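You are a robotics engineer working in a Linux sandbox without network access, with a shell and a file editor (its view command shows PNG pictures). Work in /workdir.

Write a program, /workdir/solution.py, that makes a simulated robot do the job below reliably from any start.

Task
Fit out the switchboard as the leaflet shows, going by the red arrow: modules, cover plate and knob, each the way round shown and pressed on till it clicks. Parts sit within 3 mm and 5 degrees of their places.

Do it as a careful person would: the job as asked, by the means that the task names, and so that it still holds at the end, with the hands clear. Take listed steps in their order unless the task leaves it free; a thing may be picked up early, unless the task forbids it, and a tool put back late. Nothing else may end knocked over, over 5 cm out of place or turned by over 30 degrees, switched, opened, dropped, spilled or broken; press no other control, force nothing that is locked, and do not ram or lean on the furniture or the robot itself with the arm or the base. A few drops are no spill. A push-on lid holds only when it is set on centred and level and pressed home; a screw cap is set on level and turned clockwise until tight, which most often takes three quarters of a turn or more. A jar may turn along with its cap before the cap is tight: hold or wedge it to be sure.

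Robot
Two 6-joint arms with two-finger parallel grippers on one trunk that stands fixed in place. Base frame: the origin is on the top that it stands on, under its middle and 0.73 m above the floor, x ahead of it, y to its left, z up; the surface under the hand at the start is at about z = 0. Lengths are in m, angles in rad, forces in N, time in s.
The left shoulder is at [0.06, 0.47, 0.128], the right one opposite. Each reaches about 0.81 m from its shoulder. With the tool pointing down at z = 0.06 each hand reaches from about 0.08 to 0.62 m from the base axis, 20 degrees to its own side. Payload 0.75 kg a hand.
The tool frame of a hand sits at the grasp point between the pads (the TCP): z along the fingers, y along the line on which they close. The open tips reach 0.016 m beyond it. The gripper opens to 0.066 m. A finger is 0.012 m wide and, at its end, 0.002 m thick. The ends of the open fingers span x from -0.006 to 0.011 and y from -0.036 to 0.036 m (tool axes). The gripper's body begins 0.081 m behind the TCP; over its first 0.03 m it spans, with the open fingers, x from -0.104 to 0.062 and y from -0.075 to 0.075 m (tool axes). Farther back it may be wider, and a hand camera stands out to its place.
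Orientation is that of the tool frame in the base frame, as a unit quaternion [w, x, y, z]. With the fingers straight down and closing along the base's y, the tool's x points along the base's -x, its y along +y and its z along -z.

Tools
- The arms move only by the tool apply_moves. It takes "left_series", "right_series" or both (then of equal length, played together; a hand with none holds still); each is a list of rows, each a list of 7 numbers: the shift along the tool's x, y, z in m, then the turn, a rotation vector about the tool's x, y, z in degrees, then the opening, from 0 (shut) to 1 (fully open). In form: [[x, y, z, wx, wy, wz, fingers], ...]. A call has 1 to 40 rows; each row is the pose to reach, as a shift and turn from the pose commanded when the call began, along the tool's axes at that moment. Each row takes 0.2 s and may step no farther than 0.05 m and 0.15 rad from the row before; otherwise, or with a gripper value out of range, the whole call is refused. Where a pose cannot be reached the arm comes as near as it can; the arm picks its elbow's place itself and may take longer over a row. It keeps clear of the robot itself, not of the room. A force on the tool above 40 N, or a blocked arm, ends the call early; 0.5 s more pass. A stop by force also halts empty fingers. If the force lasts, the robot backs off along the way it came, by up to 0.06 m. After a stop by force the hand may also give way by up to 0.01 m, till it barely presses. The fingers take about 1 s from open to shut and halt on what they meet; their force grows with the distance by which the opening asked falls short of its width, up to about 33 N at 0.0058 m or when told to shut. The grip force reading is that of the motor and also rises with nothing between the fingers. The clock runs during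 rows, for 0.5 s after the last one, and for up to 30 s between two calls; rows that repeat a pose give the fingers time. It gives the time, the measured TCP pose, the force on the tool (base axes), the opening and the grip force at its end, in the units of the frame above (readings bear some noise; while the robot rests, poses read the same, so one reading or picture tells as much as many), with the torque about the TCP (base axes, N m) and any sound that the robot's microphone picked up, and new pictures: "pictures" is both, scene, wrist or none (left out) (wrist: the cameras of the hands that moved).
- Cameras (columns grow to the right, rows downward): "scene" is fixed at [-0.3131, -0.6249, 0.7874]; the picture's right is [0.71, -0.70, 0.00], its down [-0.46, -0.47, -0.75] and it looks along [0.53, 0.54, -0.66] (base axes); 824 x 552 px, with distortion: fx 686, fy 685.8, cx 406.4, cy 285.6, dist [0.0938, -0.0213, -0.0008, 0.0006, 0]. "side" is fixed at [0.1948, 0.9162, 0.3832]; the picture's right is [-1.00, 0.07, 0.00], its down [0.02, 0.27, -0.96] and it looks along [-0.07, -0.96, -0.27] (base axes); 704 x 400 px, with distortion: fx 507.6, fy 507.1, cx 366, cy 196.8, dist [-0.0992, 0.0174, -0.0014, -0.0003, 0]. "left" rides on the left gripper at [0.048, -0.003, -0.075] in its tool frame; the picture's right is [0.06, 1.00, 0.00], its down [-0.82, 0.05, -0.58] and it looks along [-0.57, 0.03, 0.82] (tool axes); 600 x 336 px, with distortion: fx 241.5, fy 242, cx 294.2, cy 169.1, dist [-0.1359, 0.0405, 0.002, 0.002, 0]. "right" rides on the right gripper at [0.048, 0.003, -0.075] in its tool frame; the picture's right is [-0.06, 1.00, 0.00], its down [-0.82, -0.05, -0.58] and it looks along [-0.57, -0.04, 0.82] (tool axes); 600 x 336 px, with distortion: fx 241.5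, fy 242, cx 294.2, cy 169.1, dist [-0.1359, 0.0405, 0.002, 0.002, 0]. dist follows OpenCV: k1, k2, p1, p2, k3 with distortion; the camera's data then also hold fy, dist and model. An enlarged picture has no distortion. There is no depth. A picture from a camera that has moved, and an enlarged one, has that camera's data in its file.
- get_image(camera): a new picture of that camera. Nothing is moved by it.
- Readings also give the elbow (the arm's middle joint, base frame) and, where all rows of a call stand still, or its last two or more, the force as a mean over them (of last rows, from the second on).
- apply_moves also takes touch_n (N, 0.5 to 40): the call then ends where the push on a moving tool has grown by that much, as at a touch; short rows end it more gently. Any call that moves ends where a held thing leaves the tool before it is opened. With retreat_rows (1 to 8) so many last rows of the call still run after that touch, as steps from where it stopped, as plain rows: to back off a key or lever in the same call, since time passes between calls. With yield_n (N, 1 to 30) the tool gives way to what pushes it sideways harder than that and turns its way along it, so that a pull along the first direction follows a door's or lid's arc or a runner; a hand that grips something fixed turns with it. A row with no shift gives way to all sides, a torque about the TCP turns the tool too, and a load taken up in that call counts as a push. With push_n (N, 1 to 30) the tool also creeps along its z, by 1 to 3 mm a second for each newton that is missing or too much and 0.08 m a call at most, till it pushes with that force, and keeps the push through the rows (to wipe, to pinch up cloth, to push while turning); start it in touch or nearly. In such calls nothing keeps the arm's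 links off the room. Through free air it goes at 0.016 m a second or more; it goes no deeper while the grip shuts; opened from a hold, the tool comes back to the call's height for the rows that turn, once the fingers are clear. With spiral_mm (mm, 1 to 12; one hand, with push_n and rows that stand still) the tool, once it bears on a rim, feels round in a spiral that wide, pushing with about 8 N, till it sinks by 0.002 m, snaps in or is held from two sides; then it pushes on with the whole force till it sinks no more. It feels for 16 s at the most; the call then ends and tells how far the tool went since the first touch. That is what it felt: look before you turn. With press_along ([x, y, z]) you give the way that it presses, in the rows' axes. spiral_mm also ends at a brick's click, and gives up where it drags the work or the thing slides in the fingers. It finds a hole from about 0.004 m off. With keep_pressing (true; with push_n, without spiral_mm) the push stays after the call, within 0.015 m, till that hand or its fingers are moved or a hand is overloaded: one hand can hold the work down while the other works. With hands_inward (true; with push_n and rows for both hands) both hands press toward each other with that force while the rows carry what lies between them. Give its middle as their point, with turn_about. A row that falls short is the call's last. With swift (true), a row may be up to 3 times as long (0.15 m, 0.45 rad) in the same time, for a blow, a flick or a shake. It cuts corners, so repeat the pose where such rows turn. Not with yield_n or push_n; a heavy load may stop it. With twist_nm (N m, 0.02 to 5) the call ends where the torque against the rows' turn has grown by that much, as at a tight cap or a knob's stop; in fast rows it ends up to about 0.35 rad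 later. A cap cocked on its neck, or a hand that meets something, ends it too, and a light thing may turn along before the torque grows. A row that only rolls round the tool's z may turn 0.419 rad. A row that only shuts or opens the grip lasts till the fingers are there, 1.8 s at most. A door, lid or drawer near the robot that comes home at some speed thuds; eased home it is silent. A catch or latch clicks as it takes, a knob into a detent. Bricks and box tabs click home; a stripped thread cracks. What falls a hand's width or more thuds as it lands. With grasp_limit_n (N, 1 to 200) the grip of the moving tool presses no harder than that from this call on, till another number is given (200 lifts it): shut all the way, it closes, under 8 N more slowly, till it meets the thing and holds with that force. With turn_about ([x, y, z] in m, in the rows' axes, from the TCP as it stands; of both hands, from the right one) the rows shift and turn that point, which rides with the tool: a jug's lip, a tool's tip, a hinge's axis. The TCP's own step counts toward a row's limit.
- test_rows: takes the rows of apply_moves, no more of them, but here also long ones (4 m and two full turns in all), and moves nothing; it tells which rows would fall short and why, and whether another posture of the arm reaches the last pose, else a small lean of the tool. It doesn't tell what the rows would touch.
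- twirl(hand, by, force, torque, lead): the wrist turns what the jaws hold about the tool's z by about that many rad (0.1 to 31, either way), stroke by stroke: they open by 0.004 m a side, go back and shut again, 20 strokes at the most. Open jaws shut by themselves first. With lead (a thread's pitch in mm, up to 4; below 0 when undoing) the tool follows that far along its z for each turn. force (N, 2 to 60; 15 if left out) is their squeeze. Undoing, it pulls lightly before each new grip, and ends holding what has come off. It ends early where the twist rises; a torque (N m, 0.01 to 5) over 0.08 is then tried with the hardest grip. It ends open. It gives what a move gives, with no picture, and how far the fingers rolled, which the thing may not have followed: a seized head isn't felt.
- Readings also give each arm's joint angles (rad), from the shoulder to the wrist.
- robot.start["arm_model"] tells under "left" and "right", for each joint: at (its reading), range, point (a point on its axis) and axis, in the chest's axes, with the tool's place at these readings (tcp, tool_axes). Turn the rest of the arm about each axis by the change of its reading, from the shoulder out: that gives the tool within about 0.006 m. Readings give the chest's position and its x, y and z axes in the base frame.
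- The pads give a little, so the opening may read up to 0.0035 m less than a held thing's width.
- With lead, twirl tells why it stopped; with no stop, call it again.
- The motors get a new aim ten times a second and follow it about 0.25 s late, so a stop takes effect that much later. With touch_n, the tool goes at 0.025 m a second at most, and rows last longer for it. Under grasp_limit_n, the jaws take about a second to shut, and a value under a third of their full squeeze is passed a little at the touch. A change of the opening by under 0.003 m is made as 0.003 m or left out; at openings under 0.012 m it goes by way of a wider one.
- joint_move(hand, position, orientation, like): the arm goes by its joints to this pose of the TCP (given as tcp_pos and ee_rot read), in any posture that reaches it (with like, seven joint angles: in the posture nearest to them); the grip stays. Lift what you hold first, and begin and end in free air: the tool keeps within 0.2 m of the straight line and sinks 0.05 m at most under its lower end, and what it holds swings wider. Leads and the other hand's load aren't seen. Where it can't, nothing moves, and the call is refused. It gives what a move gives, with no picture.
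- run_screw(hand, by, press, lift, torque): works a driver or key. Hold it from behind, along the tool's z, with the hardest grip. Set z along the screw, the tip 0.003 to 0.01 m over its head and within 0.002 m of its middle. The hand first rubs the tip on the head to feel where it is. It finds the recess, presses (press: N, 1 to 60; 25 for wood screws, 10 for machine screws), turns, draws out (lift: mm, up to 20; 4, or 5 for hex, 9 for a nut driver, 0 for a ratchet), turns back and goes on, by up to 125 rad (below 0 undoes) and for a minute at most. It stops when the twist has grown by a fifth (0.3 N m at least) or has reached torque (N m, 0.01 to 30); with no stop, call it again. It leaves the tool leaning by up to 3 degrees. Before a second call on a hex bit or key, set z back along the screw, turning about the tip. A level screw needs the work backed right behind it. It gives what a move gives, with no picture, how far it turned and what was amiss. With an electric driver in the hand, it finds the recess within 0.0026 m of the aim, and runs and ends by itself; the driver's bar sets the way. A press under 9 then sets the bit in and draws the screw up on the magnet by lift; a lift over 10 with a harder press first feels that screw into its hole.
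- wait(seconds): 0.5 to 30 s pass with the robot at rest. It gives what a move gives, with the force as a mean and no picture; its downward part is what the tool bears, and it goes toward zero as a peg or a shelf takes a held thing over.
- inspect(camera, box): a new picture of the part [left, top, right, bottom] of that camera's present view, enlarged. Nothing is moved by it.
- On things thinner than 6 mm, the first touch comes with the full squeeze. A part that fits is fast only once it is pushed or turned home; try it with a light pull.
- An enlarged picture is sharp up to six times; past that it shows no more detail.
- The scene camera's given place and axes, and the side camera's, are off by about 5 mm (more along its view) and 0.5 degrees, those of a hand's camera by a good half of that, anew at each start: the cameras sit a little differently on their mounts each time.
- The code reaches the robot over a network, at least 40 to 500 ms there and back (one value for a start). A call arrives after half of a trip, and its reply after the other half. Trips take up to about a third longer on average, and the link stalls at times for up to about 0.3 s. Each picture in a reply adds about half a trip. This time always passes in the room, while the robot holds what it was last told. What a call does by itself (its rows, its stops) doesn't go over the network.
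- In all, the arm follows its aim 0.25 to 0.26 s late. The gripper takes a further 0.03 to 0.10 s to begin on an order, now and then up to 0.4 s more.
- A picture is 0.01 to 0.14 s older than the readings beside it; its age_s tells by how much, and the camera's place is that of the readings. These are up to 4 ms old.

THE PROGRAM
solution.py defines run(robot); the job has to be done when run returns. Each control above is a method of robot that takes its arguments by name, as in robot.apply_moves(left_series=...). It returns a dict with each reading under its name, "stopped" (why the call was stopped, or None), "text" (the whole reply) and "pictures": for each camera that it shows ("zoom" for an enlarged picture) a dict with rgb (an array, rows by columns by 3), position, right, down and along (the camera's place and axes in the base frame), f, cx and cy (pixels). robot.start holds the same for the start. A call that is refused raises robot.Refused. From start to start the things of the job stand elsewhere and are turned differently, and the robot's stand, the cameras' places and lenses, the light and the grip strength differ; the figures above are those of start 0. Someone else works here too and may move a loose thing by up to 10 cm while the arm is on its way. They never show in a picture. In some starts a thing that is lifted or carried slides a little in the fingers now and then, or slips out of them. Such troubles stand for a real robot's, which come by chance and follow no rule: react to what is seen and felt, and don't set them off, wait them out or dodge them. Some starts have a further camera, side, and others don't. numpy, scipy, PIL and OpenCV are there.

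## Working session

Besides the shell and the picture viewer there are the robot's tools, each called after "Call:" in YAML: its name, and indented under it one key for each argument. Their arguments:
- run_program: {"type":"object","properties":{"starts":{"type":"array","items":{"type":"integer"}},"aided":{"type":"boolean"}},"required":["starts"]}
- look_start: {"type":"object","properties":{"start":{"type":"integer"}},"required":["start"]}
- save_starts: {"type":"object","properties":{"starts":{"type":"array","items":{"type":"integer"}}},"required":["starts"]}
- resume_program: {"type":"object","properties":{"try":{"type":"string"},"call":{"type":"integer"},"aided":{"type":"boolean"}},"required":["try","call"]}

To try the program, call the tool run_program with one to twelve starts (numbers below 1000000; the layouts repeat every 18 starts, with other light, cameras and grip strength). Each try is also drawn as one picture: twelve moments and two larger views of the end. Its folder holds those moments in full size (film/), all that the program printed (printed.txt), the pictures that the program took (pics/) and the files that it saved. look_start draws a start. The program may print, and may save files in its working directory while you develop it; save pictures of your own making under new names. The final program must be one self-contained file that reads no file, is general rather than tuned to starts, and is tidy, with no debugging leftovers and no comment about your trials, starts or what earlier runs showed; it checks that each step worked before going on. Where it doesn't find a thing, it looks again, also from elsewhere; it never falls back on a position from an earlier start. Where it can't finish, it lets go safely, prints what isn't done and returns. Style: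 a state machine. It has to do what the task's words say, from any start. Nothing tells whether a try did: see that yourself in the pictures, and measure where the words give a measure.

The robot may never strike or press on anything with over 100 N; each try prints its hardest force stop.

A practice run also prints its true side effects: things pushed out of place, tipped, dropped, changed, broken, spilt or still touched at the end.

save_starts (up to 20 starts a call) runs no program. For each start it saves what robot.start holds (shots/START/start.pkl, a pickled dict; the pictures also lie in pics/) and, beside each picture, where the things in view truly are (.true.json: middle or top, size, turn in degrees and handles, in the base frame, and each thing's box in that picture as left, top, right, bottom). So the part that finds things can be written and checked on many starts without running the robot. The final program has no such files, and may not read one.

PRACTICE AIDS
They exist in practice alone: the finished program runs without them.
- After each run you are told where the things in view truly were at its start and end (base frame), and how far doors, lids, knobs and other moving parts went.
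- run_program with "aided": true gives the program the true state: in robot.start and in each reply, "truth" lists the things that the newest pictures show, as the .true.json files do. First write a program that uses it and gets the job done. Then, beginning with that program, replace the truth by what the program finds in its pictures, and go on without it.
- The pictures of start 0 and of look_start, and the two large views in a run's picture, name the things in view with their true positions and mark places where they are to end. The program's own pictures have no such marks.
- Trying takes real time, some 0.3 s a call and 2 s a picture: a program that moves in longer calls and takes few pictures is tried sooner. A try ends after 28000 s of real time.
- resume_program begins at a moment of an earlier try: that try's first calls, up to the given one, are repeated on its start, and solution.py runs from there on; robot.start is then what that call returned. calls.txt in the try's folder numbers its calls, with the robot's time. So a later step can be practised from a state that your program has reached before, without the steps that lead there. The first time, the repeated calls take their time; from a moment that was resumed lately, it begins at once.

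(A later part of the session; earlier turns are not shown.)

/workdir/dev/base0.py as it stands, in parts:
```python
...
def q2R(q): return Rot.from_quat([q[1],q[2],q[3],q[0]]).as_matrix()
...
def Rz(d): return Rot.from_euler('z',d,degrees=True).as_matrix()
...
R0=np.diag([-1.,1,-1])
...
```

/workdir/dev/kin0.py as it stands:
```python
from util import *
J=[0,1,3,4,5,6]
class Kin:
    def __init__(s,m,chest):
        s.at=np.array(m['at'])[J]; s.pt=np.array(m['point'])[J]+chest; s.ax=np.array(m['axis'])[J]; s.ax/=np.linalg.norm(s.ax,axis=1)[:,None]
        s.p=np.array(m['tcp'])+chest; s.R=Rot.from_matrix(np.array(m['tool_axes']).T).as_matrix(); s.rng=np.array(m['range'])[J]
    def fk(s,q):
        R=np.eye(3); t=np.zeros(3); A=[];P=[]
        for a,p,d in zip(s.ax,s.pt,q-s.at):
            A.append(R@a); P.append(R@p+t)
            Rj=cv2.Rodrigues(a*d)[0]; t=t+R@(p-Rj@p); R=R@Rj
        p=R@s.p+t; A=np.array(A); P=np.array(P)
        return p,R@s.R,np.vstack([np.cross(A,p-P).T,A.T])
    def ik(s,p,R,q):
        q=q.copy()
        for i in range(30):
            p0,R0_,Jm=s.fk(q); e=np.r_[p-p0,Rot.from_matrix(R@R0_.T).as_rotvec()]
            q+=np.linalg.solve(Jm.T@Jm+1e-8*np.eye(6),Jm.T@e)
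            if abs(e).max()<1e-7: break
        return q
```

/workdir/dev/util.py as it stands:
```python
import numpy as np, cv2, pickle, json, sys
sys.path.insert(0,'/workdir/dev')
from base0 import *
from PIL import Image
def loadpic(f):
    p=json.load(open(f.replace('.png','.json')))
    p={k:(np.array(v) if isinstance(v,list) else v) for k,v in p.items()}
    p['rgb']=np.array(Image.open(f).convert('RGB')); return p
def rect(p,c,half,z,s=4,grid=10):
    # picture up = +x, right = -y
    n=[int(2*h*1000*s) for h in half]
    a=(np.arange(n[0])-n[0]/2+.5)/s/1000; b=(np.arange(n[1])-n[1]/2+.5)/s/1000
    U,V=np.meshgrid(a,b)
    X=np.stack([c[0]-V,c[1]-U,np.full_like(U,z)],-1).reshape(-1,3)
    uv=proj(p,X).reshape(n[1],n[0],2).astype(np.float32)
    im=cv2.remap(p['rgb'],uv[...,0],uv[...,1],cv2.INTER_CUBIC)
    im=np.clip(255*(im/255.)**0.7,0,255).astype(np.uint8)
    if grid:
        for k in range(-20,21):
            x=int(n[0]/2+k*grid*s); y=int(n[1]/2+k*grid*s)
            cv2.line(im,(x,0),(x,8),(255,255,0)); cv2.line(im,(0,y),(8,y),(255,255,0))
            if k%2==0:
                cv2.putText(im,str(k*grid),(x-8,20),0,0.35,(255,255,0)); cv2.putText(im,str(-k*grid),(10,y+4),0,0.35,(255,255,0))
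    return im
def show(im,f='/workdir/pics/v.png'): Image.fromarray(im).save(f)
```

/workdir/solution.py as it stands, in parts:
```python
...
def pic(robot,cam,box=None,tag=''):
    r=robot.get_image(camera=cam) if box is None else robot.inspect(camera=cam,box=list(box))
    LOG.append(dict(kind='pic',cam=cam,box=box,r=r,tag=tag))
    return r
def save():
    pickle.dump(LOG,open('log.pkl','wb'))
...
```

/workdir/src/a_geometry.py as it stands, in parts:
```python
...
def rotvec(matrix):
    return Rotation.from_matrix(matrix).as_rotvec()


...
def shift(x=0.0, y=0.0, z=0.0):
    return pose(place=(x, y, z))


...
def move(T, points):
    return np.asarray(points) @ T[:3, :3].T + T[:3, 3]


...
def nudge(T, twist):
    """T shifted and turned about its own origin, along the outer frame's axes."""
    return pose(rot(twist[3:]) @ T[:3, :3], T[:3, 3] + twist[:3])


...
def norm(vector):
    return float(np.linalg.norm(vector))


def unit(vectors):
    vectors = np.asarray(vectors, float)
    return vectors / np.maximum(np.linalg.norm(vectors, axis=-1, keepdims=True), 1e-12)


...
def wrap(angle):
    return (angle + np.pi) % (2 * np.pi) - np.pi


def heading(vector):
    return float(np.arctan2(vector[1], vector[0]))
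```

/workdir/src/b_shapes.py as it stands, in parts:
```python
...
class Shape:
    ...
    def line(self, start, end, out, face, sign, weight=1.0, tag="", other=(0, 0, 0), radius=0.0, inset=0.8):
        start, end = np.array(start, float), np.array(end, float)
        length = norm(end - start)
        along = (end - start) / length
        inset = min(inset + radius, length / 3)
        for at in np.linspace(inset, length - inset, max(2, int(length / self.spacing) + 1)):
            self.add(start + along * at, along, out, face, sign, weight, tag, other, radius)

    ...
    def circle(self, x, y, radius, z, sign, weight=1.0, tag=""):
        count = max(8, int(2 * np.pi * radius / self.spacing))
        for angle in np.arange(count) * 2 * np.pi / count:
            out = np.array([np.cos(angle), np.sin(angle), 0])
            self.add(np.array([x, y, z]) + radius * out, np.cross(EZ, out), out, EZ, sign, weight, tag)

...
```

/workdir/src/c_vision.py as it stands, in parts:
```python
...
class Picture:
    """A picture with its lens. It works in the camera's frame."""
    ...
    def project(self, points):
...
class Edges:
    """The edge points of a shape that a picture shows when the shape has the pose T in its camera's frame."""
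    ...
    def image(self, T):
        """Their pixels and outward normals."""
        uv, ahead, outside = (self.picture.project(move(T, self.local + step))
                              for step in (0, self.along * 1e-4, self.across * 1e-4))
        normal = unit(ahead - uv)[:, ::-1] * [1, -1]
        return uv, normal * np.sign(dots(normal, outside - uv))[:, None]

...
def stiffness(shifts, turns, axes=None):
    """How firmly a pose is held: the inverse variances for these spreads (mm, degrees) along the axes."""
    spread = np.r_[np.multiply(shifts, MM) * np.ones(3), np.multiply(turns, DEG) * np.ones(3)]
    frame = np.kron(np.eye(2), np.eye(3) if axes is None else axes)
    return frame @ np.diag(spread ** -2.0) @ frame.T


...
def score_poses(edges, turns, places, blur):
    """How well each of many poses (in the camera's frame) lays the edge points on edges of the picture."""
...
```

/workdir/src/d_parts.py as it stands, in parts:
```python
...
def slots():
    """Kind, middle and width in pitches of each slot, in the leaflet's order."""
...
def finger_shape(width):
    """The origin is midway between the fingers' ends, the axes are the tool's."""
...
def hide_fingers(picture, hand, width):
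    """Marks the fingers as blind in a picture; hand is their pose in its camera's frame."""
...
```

View /workdir/start0/pics/000_scene.png

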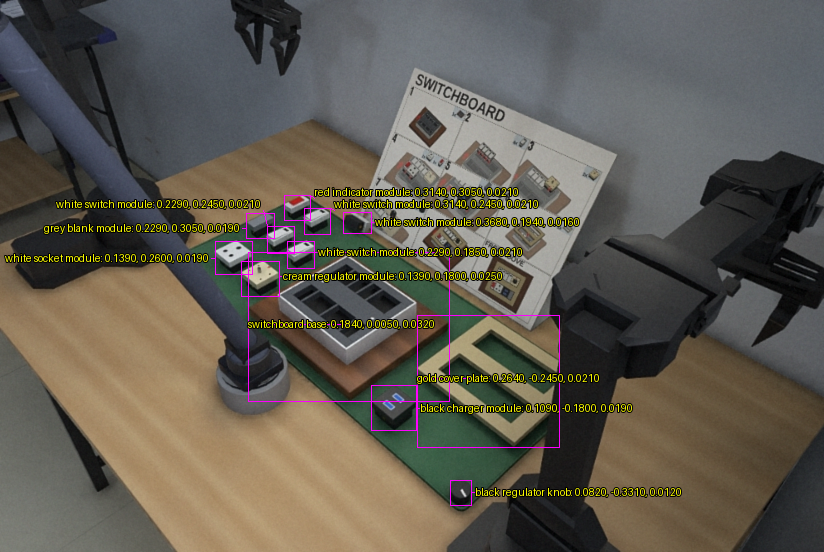

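```bash
cd /workdir; ls runs/005_start3/pics | head -80; cat shots/0/pics/000_scene.true.json | head -c 3500; python3 -c "
import pickle
s=pickle.load(open('shots/0/start.pkl','rb'))
print(s.keys()); print(s['arm_model']); print(s['text'][:1500])"
```

```text
000_left.json
000_left.png
000_right.json
000_right.png
000_scene.json
000_scene.png
000_side.json
000_side.png
002_left.json
002_left.png
003_zoom.json
003_zoom.png
004_left.json
004_left.png
006_zoom.json
006_zoom.png
007_left.json
007_left.png
008_zoom.json
008_zoom.png
009_left.json
009_left.png
010_zoom.json
010_zoom.png
012_left.json
012_left.png
013_zoom.json
013_zoom.png
017_right.json
017_right.png
018_zoom.json
018_zoom.png
019_right.json
019_right.png
020_zoom.json
020_zoom.png
021_right.json
021_right.png
023_zoom.json
023_zoom.png
024_right.json
024_right.png
025_zoom.json
025_zoom.png
026_right.json
026_right.png
027_zoom.json
027_zoom.png
030_left.json
030_left.png
031_zoom.json
031_zoom.png
032_left.json
032_left.png
033_zoom.json
033_zoom.png
034_left.json
034_left.png
036_zoom.json
036_zoom.png
037_left.json
037_left.png
038_zoom.json
038_zoom.png
039_left.json
039_left.png
040_zoom.json
040_zoom.png
041_left.json
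041_left.png
043_zoom.json
043_zoom.png
044_left.json
044_left.png
045_zoom.json
045_zoom.png
046_left.json
046_left.png
047_zoom.json
047_zoom.png
{"time_s": 0.0, "things": [{"name": "switchboard base", "centre": [0.184, 0.005, 0.032], "size": [0.25, 0.21, 0.056], "yaw": -90.0, "tilt": 0, "foot_top_z": [0.004, 0.06], "box": [248, 252, 449, 401]}, {"name": "white switch module", "centre": [0.368, 0.194, 0.016], "size": [0.022, 0.045, 0.034], "yaw": 0.0, "tilt": 116, "foot_top_z": [-0.002, 0.033], "box": [343, 212, 371, 233]}, {"name": "white switch module", "centre": [0.314, 0.245, 0.021], "size": [0.022, 0.045, 0.034], "yaw": -90.0, "tilt": 0, "foot_top_z": [0.004, 0.038], "box": [304, 208, 330, 234]}, {"name": "white switch module", "centre": [0.229, 0.185, 0.021], "size": [0.022, 0.045, 0.034], "yaw": -90.0, "tilt": 0, "foot_top_z": [0.004, 0.038], "box": [287, 241, 314, 268]}, {"name": "white switch module", "centre": [0.229, 0.245, 0.021], "size": [0.022, 0.045, 0.034], "yaw": -90.0, "tilt": 0, "foot_top_z": [0.004, 0.038], "box": [267, 226, 294, 253]}, {"name": "red indicator module", "centre": [0.314, 0.305, 0.021], "size": [0.022, 0.045, 0.033], "yaw": -90.0, "tilt": 0, "foot_top_z": [0.004, 0.037], "box": [284, 195, 310, 220]}, {"name": "grey blank module", "centre": [0.229, 0.305, 0.019], "size": [0.022, 0.045, 0.03], "yaw": -90.0, "tilt": 0, "foot_top_z": [0.004, 0.034], "box": [246, 213, 274, 238]}, {"name": "white socket module", "centre": [0.139, 0.26, 0.019], "size": [0.044, 0.045, 0.03], "yaw": -90.0, "tilt": 0, "foot_top_z": [0.004, 0.034], "box": [215, 241, 252, 274]}, {"name": "black charger module", "centre": [0.109, -0.18, 0.019], "size": [0.044, 0.045, 0.03], "yaw": -90.0, "tilt": 0, "foot_top_z": [0.004, 0.034], "box": [371, 385, 416, 430]}, {"name":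 "cream regulator module", "centre": [0.139, 0.18, 0.025], "size": [0.044, 0.045, 0.041], "yaw": -90.0, "tilt": 0, "foot_top_z": [0.004, 0.045], "box": [241, 261, 279, 296]}, {"name": "gold cover plate", "centre": [0.264, -0.245, 0.021], "size": [0.184, 0.164, 0.01], "yaw": -90.0, "tilt": 0, "foot_top_z": [0.016, 0.026], "box": [417, 315, 559, 447]}, {"name": "black regulator knob", "centre": [0.082, -0.331, 0.012], "size": [0.027, 0.027, 0.016], "yaw": 161.0, "tilt": 0, "foot_top_z": [0.004, 0.02], "box": [450, 480, 471, 505]}]}dict_keys(['stopped', 'text', 'time_s', 'left_tcp_pos', 'left_ee_rot', 'left_ft_force', 'left_torque', 'left_width', 'left_gripper_force', 'left_joint angles', 'left_elbow', 'right_tcp_pos', 'right_ee_rot', 'right_ft_force', 'right_torque', 'right_width', 'right_gripper_force', 'right_joint angles', 'right_elbow', 'chest position', 'chest axes', 'pictures', 'arm_model'])
{'left': {'at': [0.14888, -0.12689, 0.0, 1.6174, -0.00262, 1.66627, 0.14765], 'range': [[-3.05433, 3.05433], [-1.81514, 1.22173], [0.0, 0.0], [0.03491, 3.10669], [-3.05433, 3.05433], [-1.8326, 2.19911], [-3.05433, 3.05433]], 'point': [[0.06, 0.47, -0.048], [0.06, 0.47, 0.0], [0.06, 0.47, 0.0], [0.0809, 0.4669, 0.3052], [0.278, 0.4373, 0.3212], [0.3766, 0.4225, 0.3292], [0.3751, 0.423, 0.2245]], 'axis': [[0.0, 0.0, -1.0], [0.1483, 0.9889, 0.0], [0.0, 0.0, 0.0], [0.1483, 0.9889, 0.0], [-0.9857, 0.1479, -0.0803], [0.1481, 0.989, 0.0026], [0.0146, -0.0049, 0.9999]], 'slides': [False, False, False, False, False, False, False], 'tcp': [0.3737, 0.4235, 0.1295], 'tool_axes': [[-0.9999, 0.0002, 0.0138], [0.0002, 1.0, 0.0049], [-0.0138, 0.0049, -0.9999]]}, 'right': {'at': [0.00244, -0.06562, 0.0, 1.73084, -0.00035, 1.49103, 0.00209], 'range': [[-3.05433, 3.05433], [-1.81514, 1.22173], [0.0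, 0.0], [0.03491, 3.10669], [-3.05433, 3.05433], [-1.8326, 2.19911], [-3.05433, 3.05433]], 'point': [[0.06, -0.47, -0.048], [0.06, -0.47, 0.0], [0.06, -0.47, 0.0], [0.0997, -0.4699, 0.3033], [0.2988, -0.4694, 0.2844], [0.3984, -0.4692, 0.275], [0.3969, -0.4692, 0.1703]], 'axis': [[0.0, 0.0, 1.0], [-0.0024, 1.0, 0.0], [0.0, 0.0, 0.0], [-0.0024, 1.0, 0.0], [0.9955, 0.0024, -0.0943], [-0.0025, 1.0, -0.0003], [-0.0147, -0.0004, -0.9999]], 'slides': [False, False, False, False, False, False, False], 'tcp': [0.3955, -0.4692, 0.0753], 'tool_axes': [[-0.9999, 0.0005, 0.0139], [0.0005, 1.0, -0.0004], [-0.0139, -0.0004, -0.9999]]}}
time_s: 0.0
left_tcp_pos: [0.3737, 0.4235, 0.2576]
left_ee_rot: [-0.007, 0.0, 1.0, 0.003]
left_ft_force: [0.0, -0.2, 0.1]
left_torque: [-0.05, 0.04, 0.02]
left_width: 0.066
left_gripper_force: 0.0
left_joint angles: [0.148, -0.127, 0.0, 1.618, -0.003, 1.667, 0.148]
left_elbow: [0.081, 0.467, 0.433]
right_tcp_pos: [0.3954, -0.4693, 0.2031]
right_ee_rot: [-0.007, 0.0, 1.0, 0.0]
right_ft_force: [-0.3, -0.4, -0.5]
right_torque: [-0.05, 0.0, 0.02]
right_width: 0.066
right_gripper_force: 0.0
right_joint angles: [0.002, -0.066, 0.0, 1.731, 0.0, 1.491, 0.002]
right_elbow: [0.0999, -0.47, 0.4311]
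chest position: [-0.0, -0.0001, 0.128]
chest axes: [[1.0, 0.0, 0.0], [0.0, 1.0, 0.0], [0.0, 0.0, 1.0]]
```

```bash
cd /workdir; cat dev/mont.py; python3 dev/mont.py 3 520 runs/005_start3/pics/00[2479]_left.png runs/005_start3/pics/012_left.png runs/005_start3/pics/0{17,19,21,24,26}_right.png runs/005_start3/pics/03[04]_left.png; cat runs/006_start3/printed.txt | tail -40
```

```text
import sys,glob
from PIL import Image, ImageDraw
def mont(fs,out,cols=3,w=600):
    ims=[Image.open(f).convert('RGB') for f in fs]
    ims=[im.resize((w,int(im.height*w/im.width))) if im.width!=w else im for im in ims]
    h=max(im.height for im in ims); rows=(len(ims)+cols-1)//cols
    W=Image.new('RGB',(w*cols,h*rows))
    for i,(im,f) in enumerate(zip(ims,fs)):
        ImageDraw.Draw(im).text((2,2),f.split('/')[-1],fill=(255,255,0))
        W.paste(im,((i%cols)*w,(i//cols)*h))
    W.save(out)
if __name__=='__main__':
    mont(sys.argv[3:],'/workdir/pics/v.png',int(sys.argv[1]),int(sys.argv[2]))
 left cmd [0.184 0.005 0.1  ] err mm [ 1.3  5.6 -5.4] deg [ 1.46 -0.32 -0.16] F [-2.4, 7.9, -1.4] w 0.0 None
 left cmd [0.184 0.005 0.06 ] err mm [ 2.   3.  16.9] deg [ 0.89 -0.41 -0.16] F [-2.4, 7.2, -0.3] w 0.0 stopped in row 9 (left hand): the force on the tool changed by as much as was asked; the commanded pose now lies on the row's line, as far along as the tool got
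['time_s: 163.9', "left joints allow a turn about the tool's z of: [2.793, -3.316]", "stopped in row 9 (left hand): the force on the tool changed by as much as was asked; the commanded pose now lies on the row's line, as far along as the tool got"]
 left cmd [0.184 0.005 0.06 ] err mm [ 2.2  3.3 17.1] deg [ 0.97 -0.49  0.16] F [-0.9, 3.3, -0.9] w 0.0 None
 left cmd [0.184 0.005 0.08 ] err mm [1.9 4.8 7.3] deg [ 2.19 -0.24  0.32] F [-0.8, 1.2, -3.6] w 0.0 None
[0.1834, 0.0084, 0.0876] [0.6, -0.4, 0.7]
 left cmd [0.184 0.005 0.1  ] err mm [ -0.6   3.  -12.3] deg [ 1.7   0.57 -0.16] F [1.0, -2.7, -0.8] w 0.0 None
 left cmd [0.184 0.005 0.075] err mm [0.2 0.5 1.7] deg [ 0.41  0.08 -0.16] F [1.4, -1.0, 13.6] w 0.0 None
 left cmd [0.184 0.005 0.072] err mm [0.2 0.6 4.7] deg [ 0.16  0.   -0.16] F [0.9, 0.2, 15.9] w 0.0 None
[-0.11, 0.22, 16.26]
 left cmd [0.184 0.005 0.069] err mm [0.1 0.6 7.7] deg [-0.16 -0.   -0.16] F [-0.8, 1.4, 18.2] w 0.0 None
[-0.4, 1.74, 18.17]
 left cmd [0.184 0.005 0.066] err mm [ 0.1  0.6 10.6] deg [-0.41 -0.08 -0.16] F [-1.1, 5.3, 22.7] w 0.0 None
[-1.27, 4.53, 22.5]
 left cmd [0.184 0.005 0.063] err mm [ 0.1  0.6 13.6] deg [-0.49 -0.16 -0.16] F [-1.3, 5.2, 24.3] w 0.0 None
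[-1.8, 5.83, 25.06]
 left cmd [0.184 0.005 0.06 ] err mm [ 0.1  0.5 16.6] deg [-0.73 -0.24 -0.16] F [-2.0, 8.6, 31.1] w 0.0 None
[-2.43, 8.17, 30.7]
 left cmd [0.184 0.005 0.057] err mm [ 0.2  0.4 19.6] deg [-0.81 -0.16 -0.16] F [-2.7, 11.0, 33.6] w 0.0 None
[-2.54, 9.63, 33.91]
 left cmd [0.184 0.005 0.054] err mm [ 0.2  0.3 22.6] deg [-0.89 -0.24 -0.16] F [-3.4, 11.3, 37.8] w 0.0 None
[-3.28, 11.39, 38.39]
 left cmd [0.184 0.005 0.051] err mm [ 0.6 -0.2 25.6] deg [-1.22 -0.24 -0.16] F [1.5, -4.0, 3.7] w 0.0002 stopped in row 2 (left hand): the force on the tool passed its limit at 45 N (the readings are from after the stop); the commanded pose is now the measured one
None
 left cmd [0.184 0.005 0.085] err mm [-0.3  4.  13.7] deg [ 0.32  0.16 -0.16] F [-0.1, 0.3, -5.2] w 0.0 None
 left cmd [0.184 0.005 0.085] err mm [ 0.4 -1.2 -8. ] deg [-2.19 -0.57 -0.16] F [-1.7, 5.1, 15.5] w 0.0 None
['time_s: 186.5', "left joints allow a turn about the tool's z of: [2.793, -3.316]", 'stops so far: 1, the hardest at 45 N']
 left cmd [0.184 0.005 0.085] err mm [ 0.4 -1.3 -8. ] deg [-2.19 -0.57 -0.16] F [-1.2, 5.4, 16.3] w 0.0 None
 left cmd [0.184 0.005 0.125] err mm [ -1.1   4.  -34.4] deg [ 0.41  0.08 -0.16] F [0.5, 0.9, -4.4] w 0.0 None
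```

View /workdir/pics/v.png

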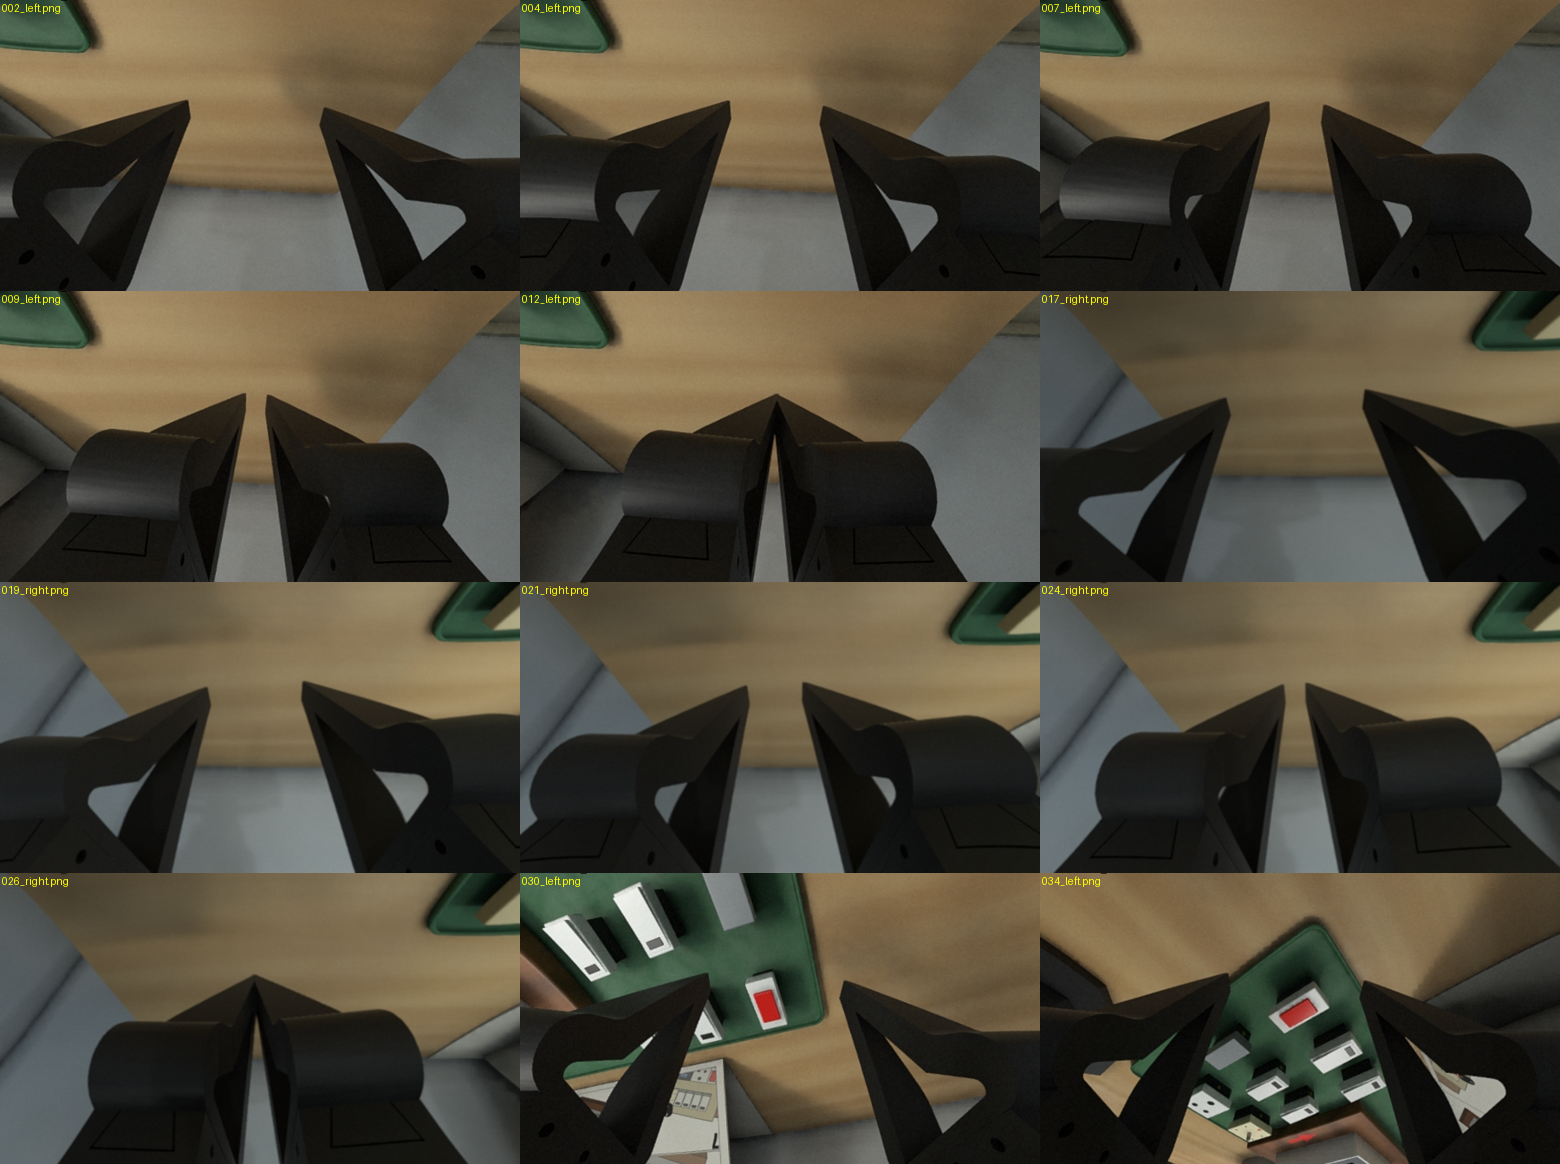

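```bash
cd /workdir; cat > dev/t10.py <<'E'
from kin0 import *
np.set_printoptions(suppress=True,linewidth=200,precision=2)
s=pickle.load(open('/workdir/shots/3/start.pkl','rb'))
K=Kin(s['arm_model']['left'],np.array(s['chest position']))
q=K.ik(np.array([0.184,0.005,0.077]),Rz(-90)@R0,np.array([1.2,0.3,1.2,0,1.5,0]))
p,R,Jm=K.fk(q); print(q)
print('dq per mm down',np.linalg.solve(Jm,[0,0,-1,0,0,0]),'per mm out',np.linalg.solve(Jm,[0.26,-0.966,0,0,0,0]))
for kp in ([43,265,227,10,37,10],[25,76,106,35,8,7],[100,200,180,45,45,20]):
    C=Jm@np.diag(1/np.array(kp,float))@Jm.T
    print(kp,'F per mm down',np.linalg.solve(C[:3,:3],[0,0,1e-3]), 'mm,mrad per N',C[:,2]*1e3)
L=pickle.load(open('/workdir/runs/006_start3/log.pkl','rb'))
for e in L[-14:]:
    r=e['r']; qm=K.ik(np.array(r['left_tcp_pos']),q2R(r['left_ee_rot']),q); qc=K.ik(e['p'],e['R'],q)
    F=np.r_[r['left_ft_force'],r['left_torque']]
    print((qc-qm)*1e3, -K.fk(qm)[2].T@F)
prev=None
for e in L:
    if 'qc' in e:
        r=e['r']; qm=K.ik(np.array(r['left_tcp_pos']),q2R(r['left_ee_rot']),e['qc'])
        if prev is None: q0=e['qc']
        prev=1
        e['s']=((e['qc']-q0)*1e3,(qm-q0)*1e3)
S=[e['s'] for e in L if 's' in e]
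print('waist',[(round(a[0]),round(b[0],1)) for a,b in S[:54]])
print('elbow',[(round(a[2]),round(b[2],1)) for a,b in S[:54]])
print('shoulder',[(round(a[1]),round(b[1],1)) for a,b in S[54:108]])
print('fore',[(round(a[3]),round(b[3],1)) for a,b in S[54:108]])
print('pitch',[(round(a[4]),round(b[4],1)) for a,b in S[108:]])
E
cd dev; python3 t10.py | sed 's/np.float64//g; s/((/(/g'
```

```text
[ 1.31  0.49  1.37 -0.    1.28 -0.26]
dq per mm down [-0.    1.03  1.75 -0.   -2.79  0.  ] per mm out [-0.    3.39 -5.68  0.    2.3  -0.01]
[43, 265, 227, 10, 37, 10] F per mm down [-0.07  0.28  0.91] mm,mrad per N [ 0.12 -0.44  1.24 -2.98 -0.79  0.  ]
[25, 76, 106, 35, 8, 7] F per mm down [-0.01  0.05  0.28] mm,mrad per N [ 0.28 -1.06  3.82 -8.73 -2.33  0.  ]
[100, 200, 180, 45, 45, 20] F per mm down [-0.08  0.3   0.73] mm,mrad per N [ 0.15 -0.56  1.62 -3.86 -1.03  0.  ]
[  1.17 -21.97  -6.15  -1.88  -3.14   4.45] [ 0.1  -0.43  0.4   0.13  0.41  0.03]
[  0.47  -1.64   8.67   0.49 -14.22   3.17] [0.48 6.37 4.02 0.26 0.01 0.05]
[  0.42   4.9    8.18   0.77 -15.81   3.03] [ 0.4   7.44  4.35  0.25 -0.21  0.04]
[  0.83  11.94   6.86  -0.77 -16.06   3.89] [-0.22  8.41  4.52  0.01 -0.56  0.02]
[  0.72  18.17   6.54  -0.49 -17.51   3.7 ] [ 0.1  10.3   4.64  0.14 -1.38  0.05]
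[  0.3   22.75   9.37   0.56 -23.18   2.96] [ 0.02 11.05  5.09  0.11 -1.39  0.02]
[  0.14  28.9    9.55   0.84 -25.05   2.71] [ 0.09 14.08  6.01  0.1  -2.1   0.05]
[  1.01  32.72  13.67  -0.99 -31.99   4.15] [ 0.1  15.1   5.95  0.07 -2.64  0.01]
[  0.54  37.18  16.7    0.07 -37.76   3.35] [-0.18 17.    6.94  0.01 -2.81  0.  ]
[  1.69  42.56  18.18  -1.51 -39.15   5.  ] [0.18 1.86 2.17 0.18 0.73 0.02]
[  2.08  21.76  11.2   -1.29 -39.16   5.21] [-0.02 -2.34 -1.44  0.02  0.09  0.01]
[  0.3   14.03 -51.75  -0.36  77.17   3.23] [-0.13  6.78  2.55 -0.09 -1.38 -0.03]
[  0.25  13.71 -51.22  -0.35  76.96   3.18] [ 0.15  7.2   2.78  0.01 -1.36 -0.04]
[ -0.26 -16.44 -90.42   0.48  99.67   2.42] [ 0.34 -1.99 -1.34  0.11 -0.    0.  ]
waist [(0, (-0.3)), (1, (-0.2)), (2, (-0.7)), (3, (-0.7)), (4, (0.2)), (5, (4.5)), (6, (5.9)), (7, (4.6)), (8, (4.8)), (9, (4.6)), (10, (6.5)), (11, (6.9)), (11, (7.1)), (11, (7.8)), (11, (8.1)), (10, (7.9)), (9, (7.2)), (8, (8.9)), (7, (8.0)), (6, (7.7)), (5, (8.8)), (4, (5.9)), (3, (5.5)), (2, (3.5)), (1, (3.1)), (0, (1.2)), (-1, (0.5)), (-2, (-1.4)), (-3, (-0.0)), (-4, (-0.5)), (-5, (-2.0)), (-6, (-2.7)), (-7, (-4.4)), (-8, (-6.3)), (-9, (-7.3)), (-10, (-9.7)), (-11, (-9.7)), (-12, (-11.2)), (-13, (-11.0)), (-13, (-10.4)), (-13, (-11.2)), (-13, (-11.4)), (-12, (-11.3)), (-11, (-11.9)), (-10, (-11.9)), (-9, (-11.0)), (-8, (-10.3)), (-7, (-10.1)), (-6, (-10.1)), (-5, (-8.9)), (-4, (-7.9)), (-3, (-8.1)), (-2, (-6.6)), (-1, (-5.2))]
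elbow [(0, (4.8)), (2, (4.3)), (5, (6.2)), (8, (6.4)), (10, (7.3)), (12, (10.6)), (15, (17.2)), (18, (17.4)), (20, (23.6)), (22, (22.1)), (25, (23.6)), (28, (25.6)), (28, (28.6)), (28, (27.3)), (28, (28.6)), (25, (29.1)), (22, (30.3)), (20, (28.2)), (18, (28.4)), (15, (26.1)), (12, (22.7)), (10, (21.3)), (8, (17.3)), (5, (15.0)), (2, (10.8)), (0, (7.1)), (-2, (7.1)), (-5, (6.4)), (-7, (-2.2)), (-10, (-2.3)), (-12, (-1.5)), (-15, (-1.8)), (-17, (-9.7)), (-20, (-12.9)), (-22, (-14.1)), (-25, (-15.2)), (-27, (-15.4)), (-30, (-16.0)), (-32, (-21.3)), (-32, (-20.9)), (-32, (-22.6)), (-32, (-24.7)), (-30, (-25.3)), (-27, (-23.0)), (-25, (-23.0)), (-22, (-20.3)), (-20, (-16.6)), (-17, (-16.2)), (-15, (-15.8)), (-12, (-13.9)), (-10, (-12.5)), (-7, (-7.0)), (-5, (-6.3)), (-2, (-3.2))]
shoulder [(3, (10.2)), (5, (9.4)), (8, (9.1)), (10, (11.5)), (13, (11.6)), (15, (12.4)), (18, (19.2)), (20, (19.2)), (23, (27.0)), (25, (27.2)), (28, (27.4)), (30, (33.9)), (30, (34.4)), (30, (35.0)), (30, (35.5)), (28, (35.4)), (25, (34.4)), (23, (34.0)), (20, (35.2)), (18, (35.5)), (15, (35.4)), (13, (34.4)), (10, (34.3)), (8, (34.1)), (5, (34.9)), (3, (33.3)), (0, (30.0)), (-3, (30.9)), (-5, (29.6)), (-8, (19.4)), (-10, (19.0)), (-13, (18.9)), (-15, (12.7)), (-18, (11.4)), (-20, (11.4)), (-23, (9.0)), (-25, (5.0)), (-28, (4.5)), (-30, (-1.4)), (-30, (-4.1)), (-30, (-4.3)), (-30, (-5.9)), (-28, (-6.2)), (-25, (-6.3)), (-23, (-5.2)), (-20, (-6.2)), (-18, (-5.8)), (-15, (-5.8)), (-13, (-5.9)), (-10, (-5.8)), (-8, (-4.7)), (-5, (-2.5)), (-3, (-3.5)), (0, (-1.9))]
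fore [(2, (-10.4)), (4, (-12.2)), (6, (-12.2)), (8, (-7.8)), (10, (-7.8)), (12, (-7.8)), (14, (-4.3)), (16, (-4.3)), (18, (0.9)), (20, (0.9)), (22, (0.9)), (24, (4.4)), (24, (4.4)), (24, (4.4)), (24, (4.4)), (22, (5.4)), (20, (6.4)), (18, (6.4)), (16, (7.0)), (14, (0.6)), (12, (0.6)), (10, (-1.1)), (8, (-1.1)), (6, (-5.6)), (4, (-5.6)), (2, (-5.6)), (0, (-11.9)), (-2, (-13.7)), (-4, (-13.7)), (-6, (-11.6)), (-8, (-11.6)), (-10, (-16.2)), (-12, (-24.2)), (-14, (-25.1)), (-16, (-24.2)), (-18, (-26.1)), (-20, (-32.3)), (-22, (-34.1)), (-24, (-33.9)), (-24, (-32.9)), (-24, (-32.9)), (-24, (-33.8)), (-22, (-33.8)), (-20, (-33.8)), (-18, (-33.8)), (-16, (-31.9)), (-14, (-31.9)), (-12, (-25.5)), (-10, (-25.5)), (-8, (-25.5)), (-6, (-26.4)), (-4, (-22.1)), (-2, (-21.1)), (0, (-19.2))]
pitch [(2, (0.5)), (3, (0.2)), (4, (3.6)), (6, (3.3)), (8, (2.6)), (9, (3.3)), (10, (9.5)), (12, (9.2)), (14, (11.2)), (15, (13.2)), (16, (13.2)), (18, (12.7)), (18, (12.6)), (18, (11.6)), (18, (14.3)), (16, (14.0)), (15, (13.7)), (14, (13.5)), (12, (13.4)), (10, (13.4)), (9, (13.4)), (8, (13.6)), (6, (10.7)), (4, (10.9)), (3, (11.1)), (2, (8.8)), (0, (9.0)), (-2, (-3.0)), (-3, (-3.4)), (-4, (-3.4)), (-6, (-3.4)), (-8, (-3.2)), (-9, (-3.2)), (-10, (-3.0)), (-12, (-5.0)), (-14, (-19.6)), (-15, (-20.1)), (-16, (-16.7)), (-18, (-16.7)), (-18, (-16.7)), (-18, (-16.6)), (-18, (-16.6)), (-16, (-16.9)), (-15, (-16.9)), (-14, (-16.9)), (-12, (-12.3)), (-10, (-12.3)), (-9, (-9.8)), (-8, (-3.7)), (-6, (-3.7)), (-4, (-3.7)), (-3, (-4.0)), (-2, (-0.5)), (0, (-0.2))]
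```

```bash
cd /workdir; cat > src/e_arm.py <<'E'


# --------------------------------------------------------------------- arm

JOINTS = [0, 1, 3, 4, 5, 6]
TIP = shift(3 * MM, 0, 16.5 * MM)
DOWN = np.diag([-1.0, 1.0, -1.0])
FULL_WIDTH = 66 * MM
JOINT_STIFFNESS = np.array([54.0, 330, 285, 12.5, 46, 12.5])


class Trouble(Exception):
    """A step did not go as planned."""


class Arm:
    """One arm with its camera. Poses are those of the point between the fingertips, in the tool's axes.

    The joints rest beside their order by a sag and by their friction, and the hand lies beside its
    reading by an error. Both are learnt on the way.
    """

    def __init__(self, robot, side):
        self.robot, self.side = robot, side
        model = robot.start["arm_model"][side]
        chest = pose(np.transpose(robot.start["chest axes"]), robot.start["chest position"])
        self.zero = np.array(model["at"])[JOINTS]
        self.limits = np.array(model["range"])[JOINTS]
        self.pivots = move(chest, model["point"])[JOINTS]
        self.axes = unit(np.array(model["axis"])[JOINTS]) @ chest[:3, :3].T
        self.zero_pose = chest @ pose(Rotation.from_matrix(np.transpose(model["tool_axes"])).as_matrix(),
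                                      model["tcp"]) @ TIP
        self.error, self.sag = np.zeros(6), np.zeros(6)
        self.joints = self.zero
        self.take(robot.start)
        self.order = self.joints
        self.opening = self.width
        self.read_mount = inv(Picture(robot.start["pictures"][side]).read_pose) @ self.read_pose
        self.mount = self.read_mount
        self.lens = Picture(robot.start["pictures"][side])

    def forward(self, joints):
        """The hand's pose at these joint angles, and its Jacobian."""
        T, axes, pivots = np.eye(4), [], []
        for axis, pivot, angle in zip(self.axes, self.pivots, joints - self.zero):
            axes.append(T[:3, :3] @ axis)
            pivots.append(move(T, pivot))
            turn = rot(axis * angle)
            T = T @ pose(turn, pivot - turn @ pivot)
        T = T @ self.zero_pose
        return T, np.r_[np.cross(axes, T[:3, 3] - pivots).T, np.transpose(axes)]

    def solve(self, T, joints):
        for _ in range(40):
            here, jacobian = self.forward(joints)
            miss = gap(here, T)
            if np.abs(miss).max() < 1e-6:
                return joints
            step = np.linalg.solve(jacobian.T @ jacobian + 1e-7 * np.eye(6), jacobian.T @ miss)
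            joints = joints + step * min(1, 0.5 / np.abs(step).max())
        return None

    def posture(self, T):
        """The joint angles that bring the hand to a pose, elbow up, or None if it is out of reach."""
        T = nudge(T, -self.error)
        wrist = move(T, (0, 0, -0.2)) - self.pivots[0]
        swing = wrap(heading(wrist) - heading(self.zero_pose[:3, 3] - self.pivots[0]))
        joints = self.zero + np.eye(6)[0] * swing * self.axes[0, 2]
        here, jacobian = self.forward(joints)
        joints[5] += rotvec(T[:3, :3] @ here[:3, :3].T) @ jacobian[3:, 5]
        joints = self.solve(T, joints)
        if joints is None:
            return None
        joints = wrap(joints)
        inside = (joints > self.limits[:, 0] + 0.06) & (joints < self.limits[:, 1] - 0.06)
        return joints if inside.all() and joints[4] > 0.25 and abs(joints[3]) < 1.7 else None

    def take(self, reply):
        """Keeps the readings of a reply."""
        def reading(name):
            return reply[f"{self.side}_{name}"]
        turn = Rotation.from_quat(np.roll(reading("ee_rot"), -1)).as_matrix()
        self.read_pose = pose(turn, reading("tcp_pos")) @ TIP
        self.joints = self.solve(self.read_pose, np.array(reading("joint angles"))[JOINTS])
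        self.width = reading("width")
        self.force = np.array(reply.get(f"{self.side}_mean force") or reading("ft_force"))
        self.reply = reply

    @property
    def pose(self):
        return nudge(self.read_pose, self.error)

    def friction(self, joints):
        """How far each joint trails its order on the move."""
        reach = norm((self.forward(joints)[0][:3, 3] - self.pivots[0])[:2])
        return np.array([2.7, 2 + 19 * reach, 6, 4, 3, 3]) * 1e-3

    def play(self, orders, opening=None, **options):
        """Sends joint orders as rows. Returns whether the call ran to its end."""
        self.opening = self.opening if opening is None else opening
        origin = TIP @ inv(self.forward(self.order)[0])
        rows = []
        for T in orders:
            step = origin @ T @ inv(TIP)
            rows.append([*step[:3, 3].tolist(), *np.degrees(rotvec(step[:3, :3])).tolist(),
                         float(np.clip(self.opening / FULL_WIDTH, 0, 1))])
        self.take(self.robot.apply_moves(**{f"{self.side}_series": rows}, **options))
        return not self.reply["stopped"]

    def drive(self, order, speed=0.2, rest=1, opening=None, **options):
        """Brings the order to these joint angles, the fingertips on a straight line."""
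        start = self.order
        first, last = self.forward(start)[0], self.forward(order)[0]
        length = max(norm(last[:3, 3] - first[:3, 3]) / (0.2 * speed), norm((order - start)[3:]) / 0.11,
                     abs(order - start)[:3].sum() / 0.2)
        count = int(np.ceil(1.25 * length + 1e-6))
        shares = np.arange(1, count + 1) / count
        shares -= 0.25 * np.sin(2 * np.pi * shares) / (2 * np.pi)
        path = [pose(self.forward(start + share * (order - start))[0][:3, :3],
                     first[:3, 3] + share * (last[:3, 3] - first[:3, 3])) for share in shares] + [last] * rest
        for at in range(0, len(path), 24):
            rows = path[at:at + 24]
            if not self.play(rows, opening, **options):
                self.order = self.joints
                raise Trouble(self.reply["stopped"])
            share = shares[min(at + 24, count) - 1]
            self.order = self.solve(rows[-1], start + share * (order - start))

    def go(self, T, speed=0.2, rest=1, opening=None):
        """A move through free air."""
        joints = self.posture(T)
        if joints is None:
            raise Trouble("a pose is out of reach")
        before, friction = self.joints, self.friction(joints)
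        self.drive(joints + self.sag + friction * np.tanh((joints - before) / 0.002), speed, rest, opening)
        travel = self.joints - before
        found = self.order - self.joints - friction * np.sign(travel)
        self.sag = np.where(np.abs(travel) > 0.003, 0.3 * self.sag + 0.7 * found,
                            np.clip(self.sag, self.order - self.joints - 1.3 * friction,
                                    self.order - self.joints + 1.3 * friction))

    def grip(self, opening, rows=1, **options):
        self.play([self.forward(self.order)[0]] * rows, opening, **options)

    def camera(self):
        return self.pose @ inv(self.mount)

    def look(self, points=None):
        """A picture from the hand, enlarged to just hold these points."""
        if points is None:
            data = self.robot.get_image(camera=self.side)["pictures"][self.side]
        else:
            data = enlarge(self.robot, self.side, self.lens, move(inv(self.camera()), points))
        picture = Picture(data)
        self.read_pose = picture.read_pose @ self.read_mount
        picture.pose = self.camera()
        hide_fingers(picture, self.mount, self.width)
        return picture

    def find_mount(self):
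        """Finds where the open fingers lie before the camera."""
        shape = finger_shape(self.width)
        picture = Picture(enlarge(self.robot, self.side, self.lens, move(self.mount, shape.point)))
        fit = Fit([picture], shape, self.mount, stiffness(3, 0.4), (5, 4, 3, 2, 1.5, 1, 0.6, 0.5))
        if fit.quality > 0.6:
            self.mount = fit.pose
        return fit.quality > 0.6


def enlarge(robot, camera, lens, points):
    """An enlarged picture that holds these points, given in the camera's frame."""
    uv = np.clip(lens.project(points), 0, lens.size)
    span = np.clip((np.ptp(uv, axis=0) / lens.size).max(), 1 / 7, 1) * lens.size
    corner = np.clip((uv.min(axis=0) + uv.max(axis=0) - span) / 2, 0, lens.size - span)
    return robot.inspect(camera=camera, box=[int(v) for v in (*corner, *(corner + span))])["pictures"]["zoom"]


def around(T, half):
    """The corners of a box about a pose; its half sizes are in mm."""
    return move(T, np.array(list(itertools.product((-1, 1), repeat=3))) * half * MM)
E
cat > dev/build.py <<'E'
import sys,glob
files=sorted(glob.glob('/workdir/src/[%s]_*.py'%sys.argv[1]))+['/workdir/dev/'+f for f in sys.argv[2:]]
open('/workdir/solution.py','w').write(''.join(open(f).read() for f in files))
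compile(open('/workdir/solution.py').read(),'s','exec')
E
cat > dev/dbg.py <<'E'

import pickle
from PIL import Image
np.set_printoptions(suppress=True,linewidth=200,precision=2)
COUNT=[0]
def draw(pic,items,name='d',scale=1):
    im=np.clip(255*(pic.rgb/255.)**0.7,0,255).astype(np.uint8)
    for it in items:
        shape,T=it[:2]; e=Edges(pic,shape,T,it[2] if len(it)>2 else ())
        if len(e)==0: continue
        uv,n=e.image(T)
        for u,s in zip(uv,e.sign):
            cv2.circle(im,tuple((u*16).astype(int)),14,{1:(255,255,0),-1:(255,0,255),0:(0,255,255)}[int(s)],-1,cv2.LINE_AA,4)
    COUNT[0]+=1
    Image.fromarray(im).save('d%03d_%s.png'%(COUNT[0],name))
def fmt(tw): return 'mm %s deg %s'%((tw[:3]/MM).round(2),(tw[3:]/DEG).round(2))
def extra(r): return [l for l in r['text'].split('\n') if not l.startswith(('left_','right_','chest','time','left joints','right joints','truth'))]
E
cat > dev/x1.py <<'E'

def search(picture, shape, T, span, turn, others=(), step=2.0):
    e=Edges(picture,shape,T,others,150)
    g=np.array(list(itertools.product(np.arange(-span,span+.1,step),np.arange(-span,span+.1,step),np.arange(-turn,turn+.1,3))))
    R=T[:3,:3]@Rotation.from_rotvec(g[:,2:]*EZ*DEG).as_matrix(); P=T[:3,3]+g[:,:2]*MM@T[:3,:2].T
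    blur=float(np.clip(round(0.6*step*MM*picture.focal[0]/T[2,3]),1,8))
    sc=score_poses(e,R,P,blur); best=None
    for k in np.argsort(-sc)[:5]:
        f=Fit([picture],shape,pose(R[k],P[k]),stiffness(6,3),(3,2,1.5,1,0.7,0.5),others)
        if best is None or f.quality>best.quality: best=f
    return best
def fix_base(A,B,first=False,others=()):
    p=A.look(around(B,(90,80,0)))
    T=inv(p.pose)@B
    f=search(p,SHAPES['base'],T,14,6,others) if first else Fit([p],SHAPES['base'],T,stiffness(5,2),(2.5,1.5,1,0.7,0.5),others)
    f=Fit([p],SHAPES['base'],f.pose,stiffness(10,5),(2,1.5,1,0.7,0.5),others)
    old=A.error; A.error=gap(A.read_pose,B@inv(f.pose)@A.mount)
    print('base q %.2f'%f.quality,'err',fmt(A.error),'change',fmt(A.error-old)); draw(p,[(SHAPES['base'],f.pose,others)],'base')
    return p
def run(robot):
    A=Arm(robot,'left'); print(A.find_mount(),fmt(gap(inv(A.read_mount),inv(A.mount))))
    truth={tuple(t['centre']):t for t in robot.start['truth']}
    tb=[t for t in truth.values() if 'base' in t['name']][0]
    B=pose(rot(EZ*tb['yaw']*DEG),[*tb['centre'][:2],0.0595])
    G=pose(DOWN)
    def go(T,**k):
        A.go(T,**k); print('  go miss',fmt(gap(T,A.pose)),'sag',A.sag*1e3)
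    go(shift(0.05,0.3,0.1)@B@G); go(shift(0,0.03,0.12)@B@G,rest=3)
    fix_base(A,B,True); fix_base(A,B)
    ts=min([t for t in truth.values() if 'white switch' in t['name']],key=lambda t:norm(np.array(t['centre'][:2])-(0.229,0.185)))
    P=pose(rot(EZ*ts['yaw']*DEG),[*ts['centre'][:2],0.034]); S=SHAPES['switch']
    go(shift(z=0.09)@P@G)
    for h,span in ((0.04,12),(0.012,3)):
        go(P@shift(z=h)@G,rest=3)
        p=A.look(around(P@shift(z=-0.012),(22,35,18)))
        f=search(p,S,inv(p.pose)@P,span,6); draw(p,[(S,f.pose)],'part')
        print('part q %.2f'%f.quality,fmt(gap(P,p.pose@f.pose))); P=p.pose@f.pose
    go(P@shift(z=-0.007)@G,speed=0.05,rest=2)
    p=A.look(around(P@shift(z=-0.012),(22,35,18))); f=Fit([p],S,inv(p.pose)@P,stiffness(3,2),(2,1,.7,.5)); draw(p,[(S,f.pose)],'at')
    print('in hand',f.quality,fmt(gap(inv(shift(z=-0.007)@G),inv(A.mount)@f.pose)))
    A.grip(0,2); print(A.width,A.reply['left_gripper_force'],extra(A.reply))
    H=inv(shift(z=-0.007)@G)
    for T in (None,shift(z=0.08)@P@G):
        if T is not None: go(T,speed=0.1,rest=2)
        p=A.look(around(A.pose@H@shift(z=-0.012),(22,35,18))); f=Fit([p],S,A.mount@H,stiffness(3,2),(3,2,1,.7,.5)); draw(p,[(S,f.pose)],'held')
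        H=inv(A.mount)@f.pose; print('in hand',f.quality,fmt(gap(inv(shift(z=-0.007)@G),H)))
    kind,x,y,w=list(slots())[0]; seat=B@shift(x*MM,y*MM,HEAD*MM)
    go(shift(z=0.05)@seat@inv(H),rest=2)
    fix_base(A,B,others=[(S,A.mount@H)])
    go(shift(z=0.024)@seat@inv(H),speed=0.05,rest=2)
    fix_base(A,B,others=[(S,A.mount@H)])
    state=dict(vars(A)); [state.pop(k) for k in ('robot','reply')]
    state['lens']=None
    pickle.dump((state,B,H,seat),open('state.pkl','wb'))
E
python3 dev/build.py a-e dbg.py x1.py
```

```text
(no output)
```

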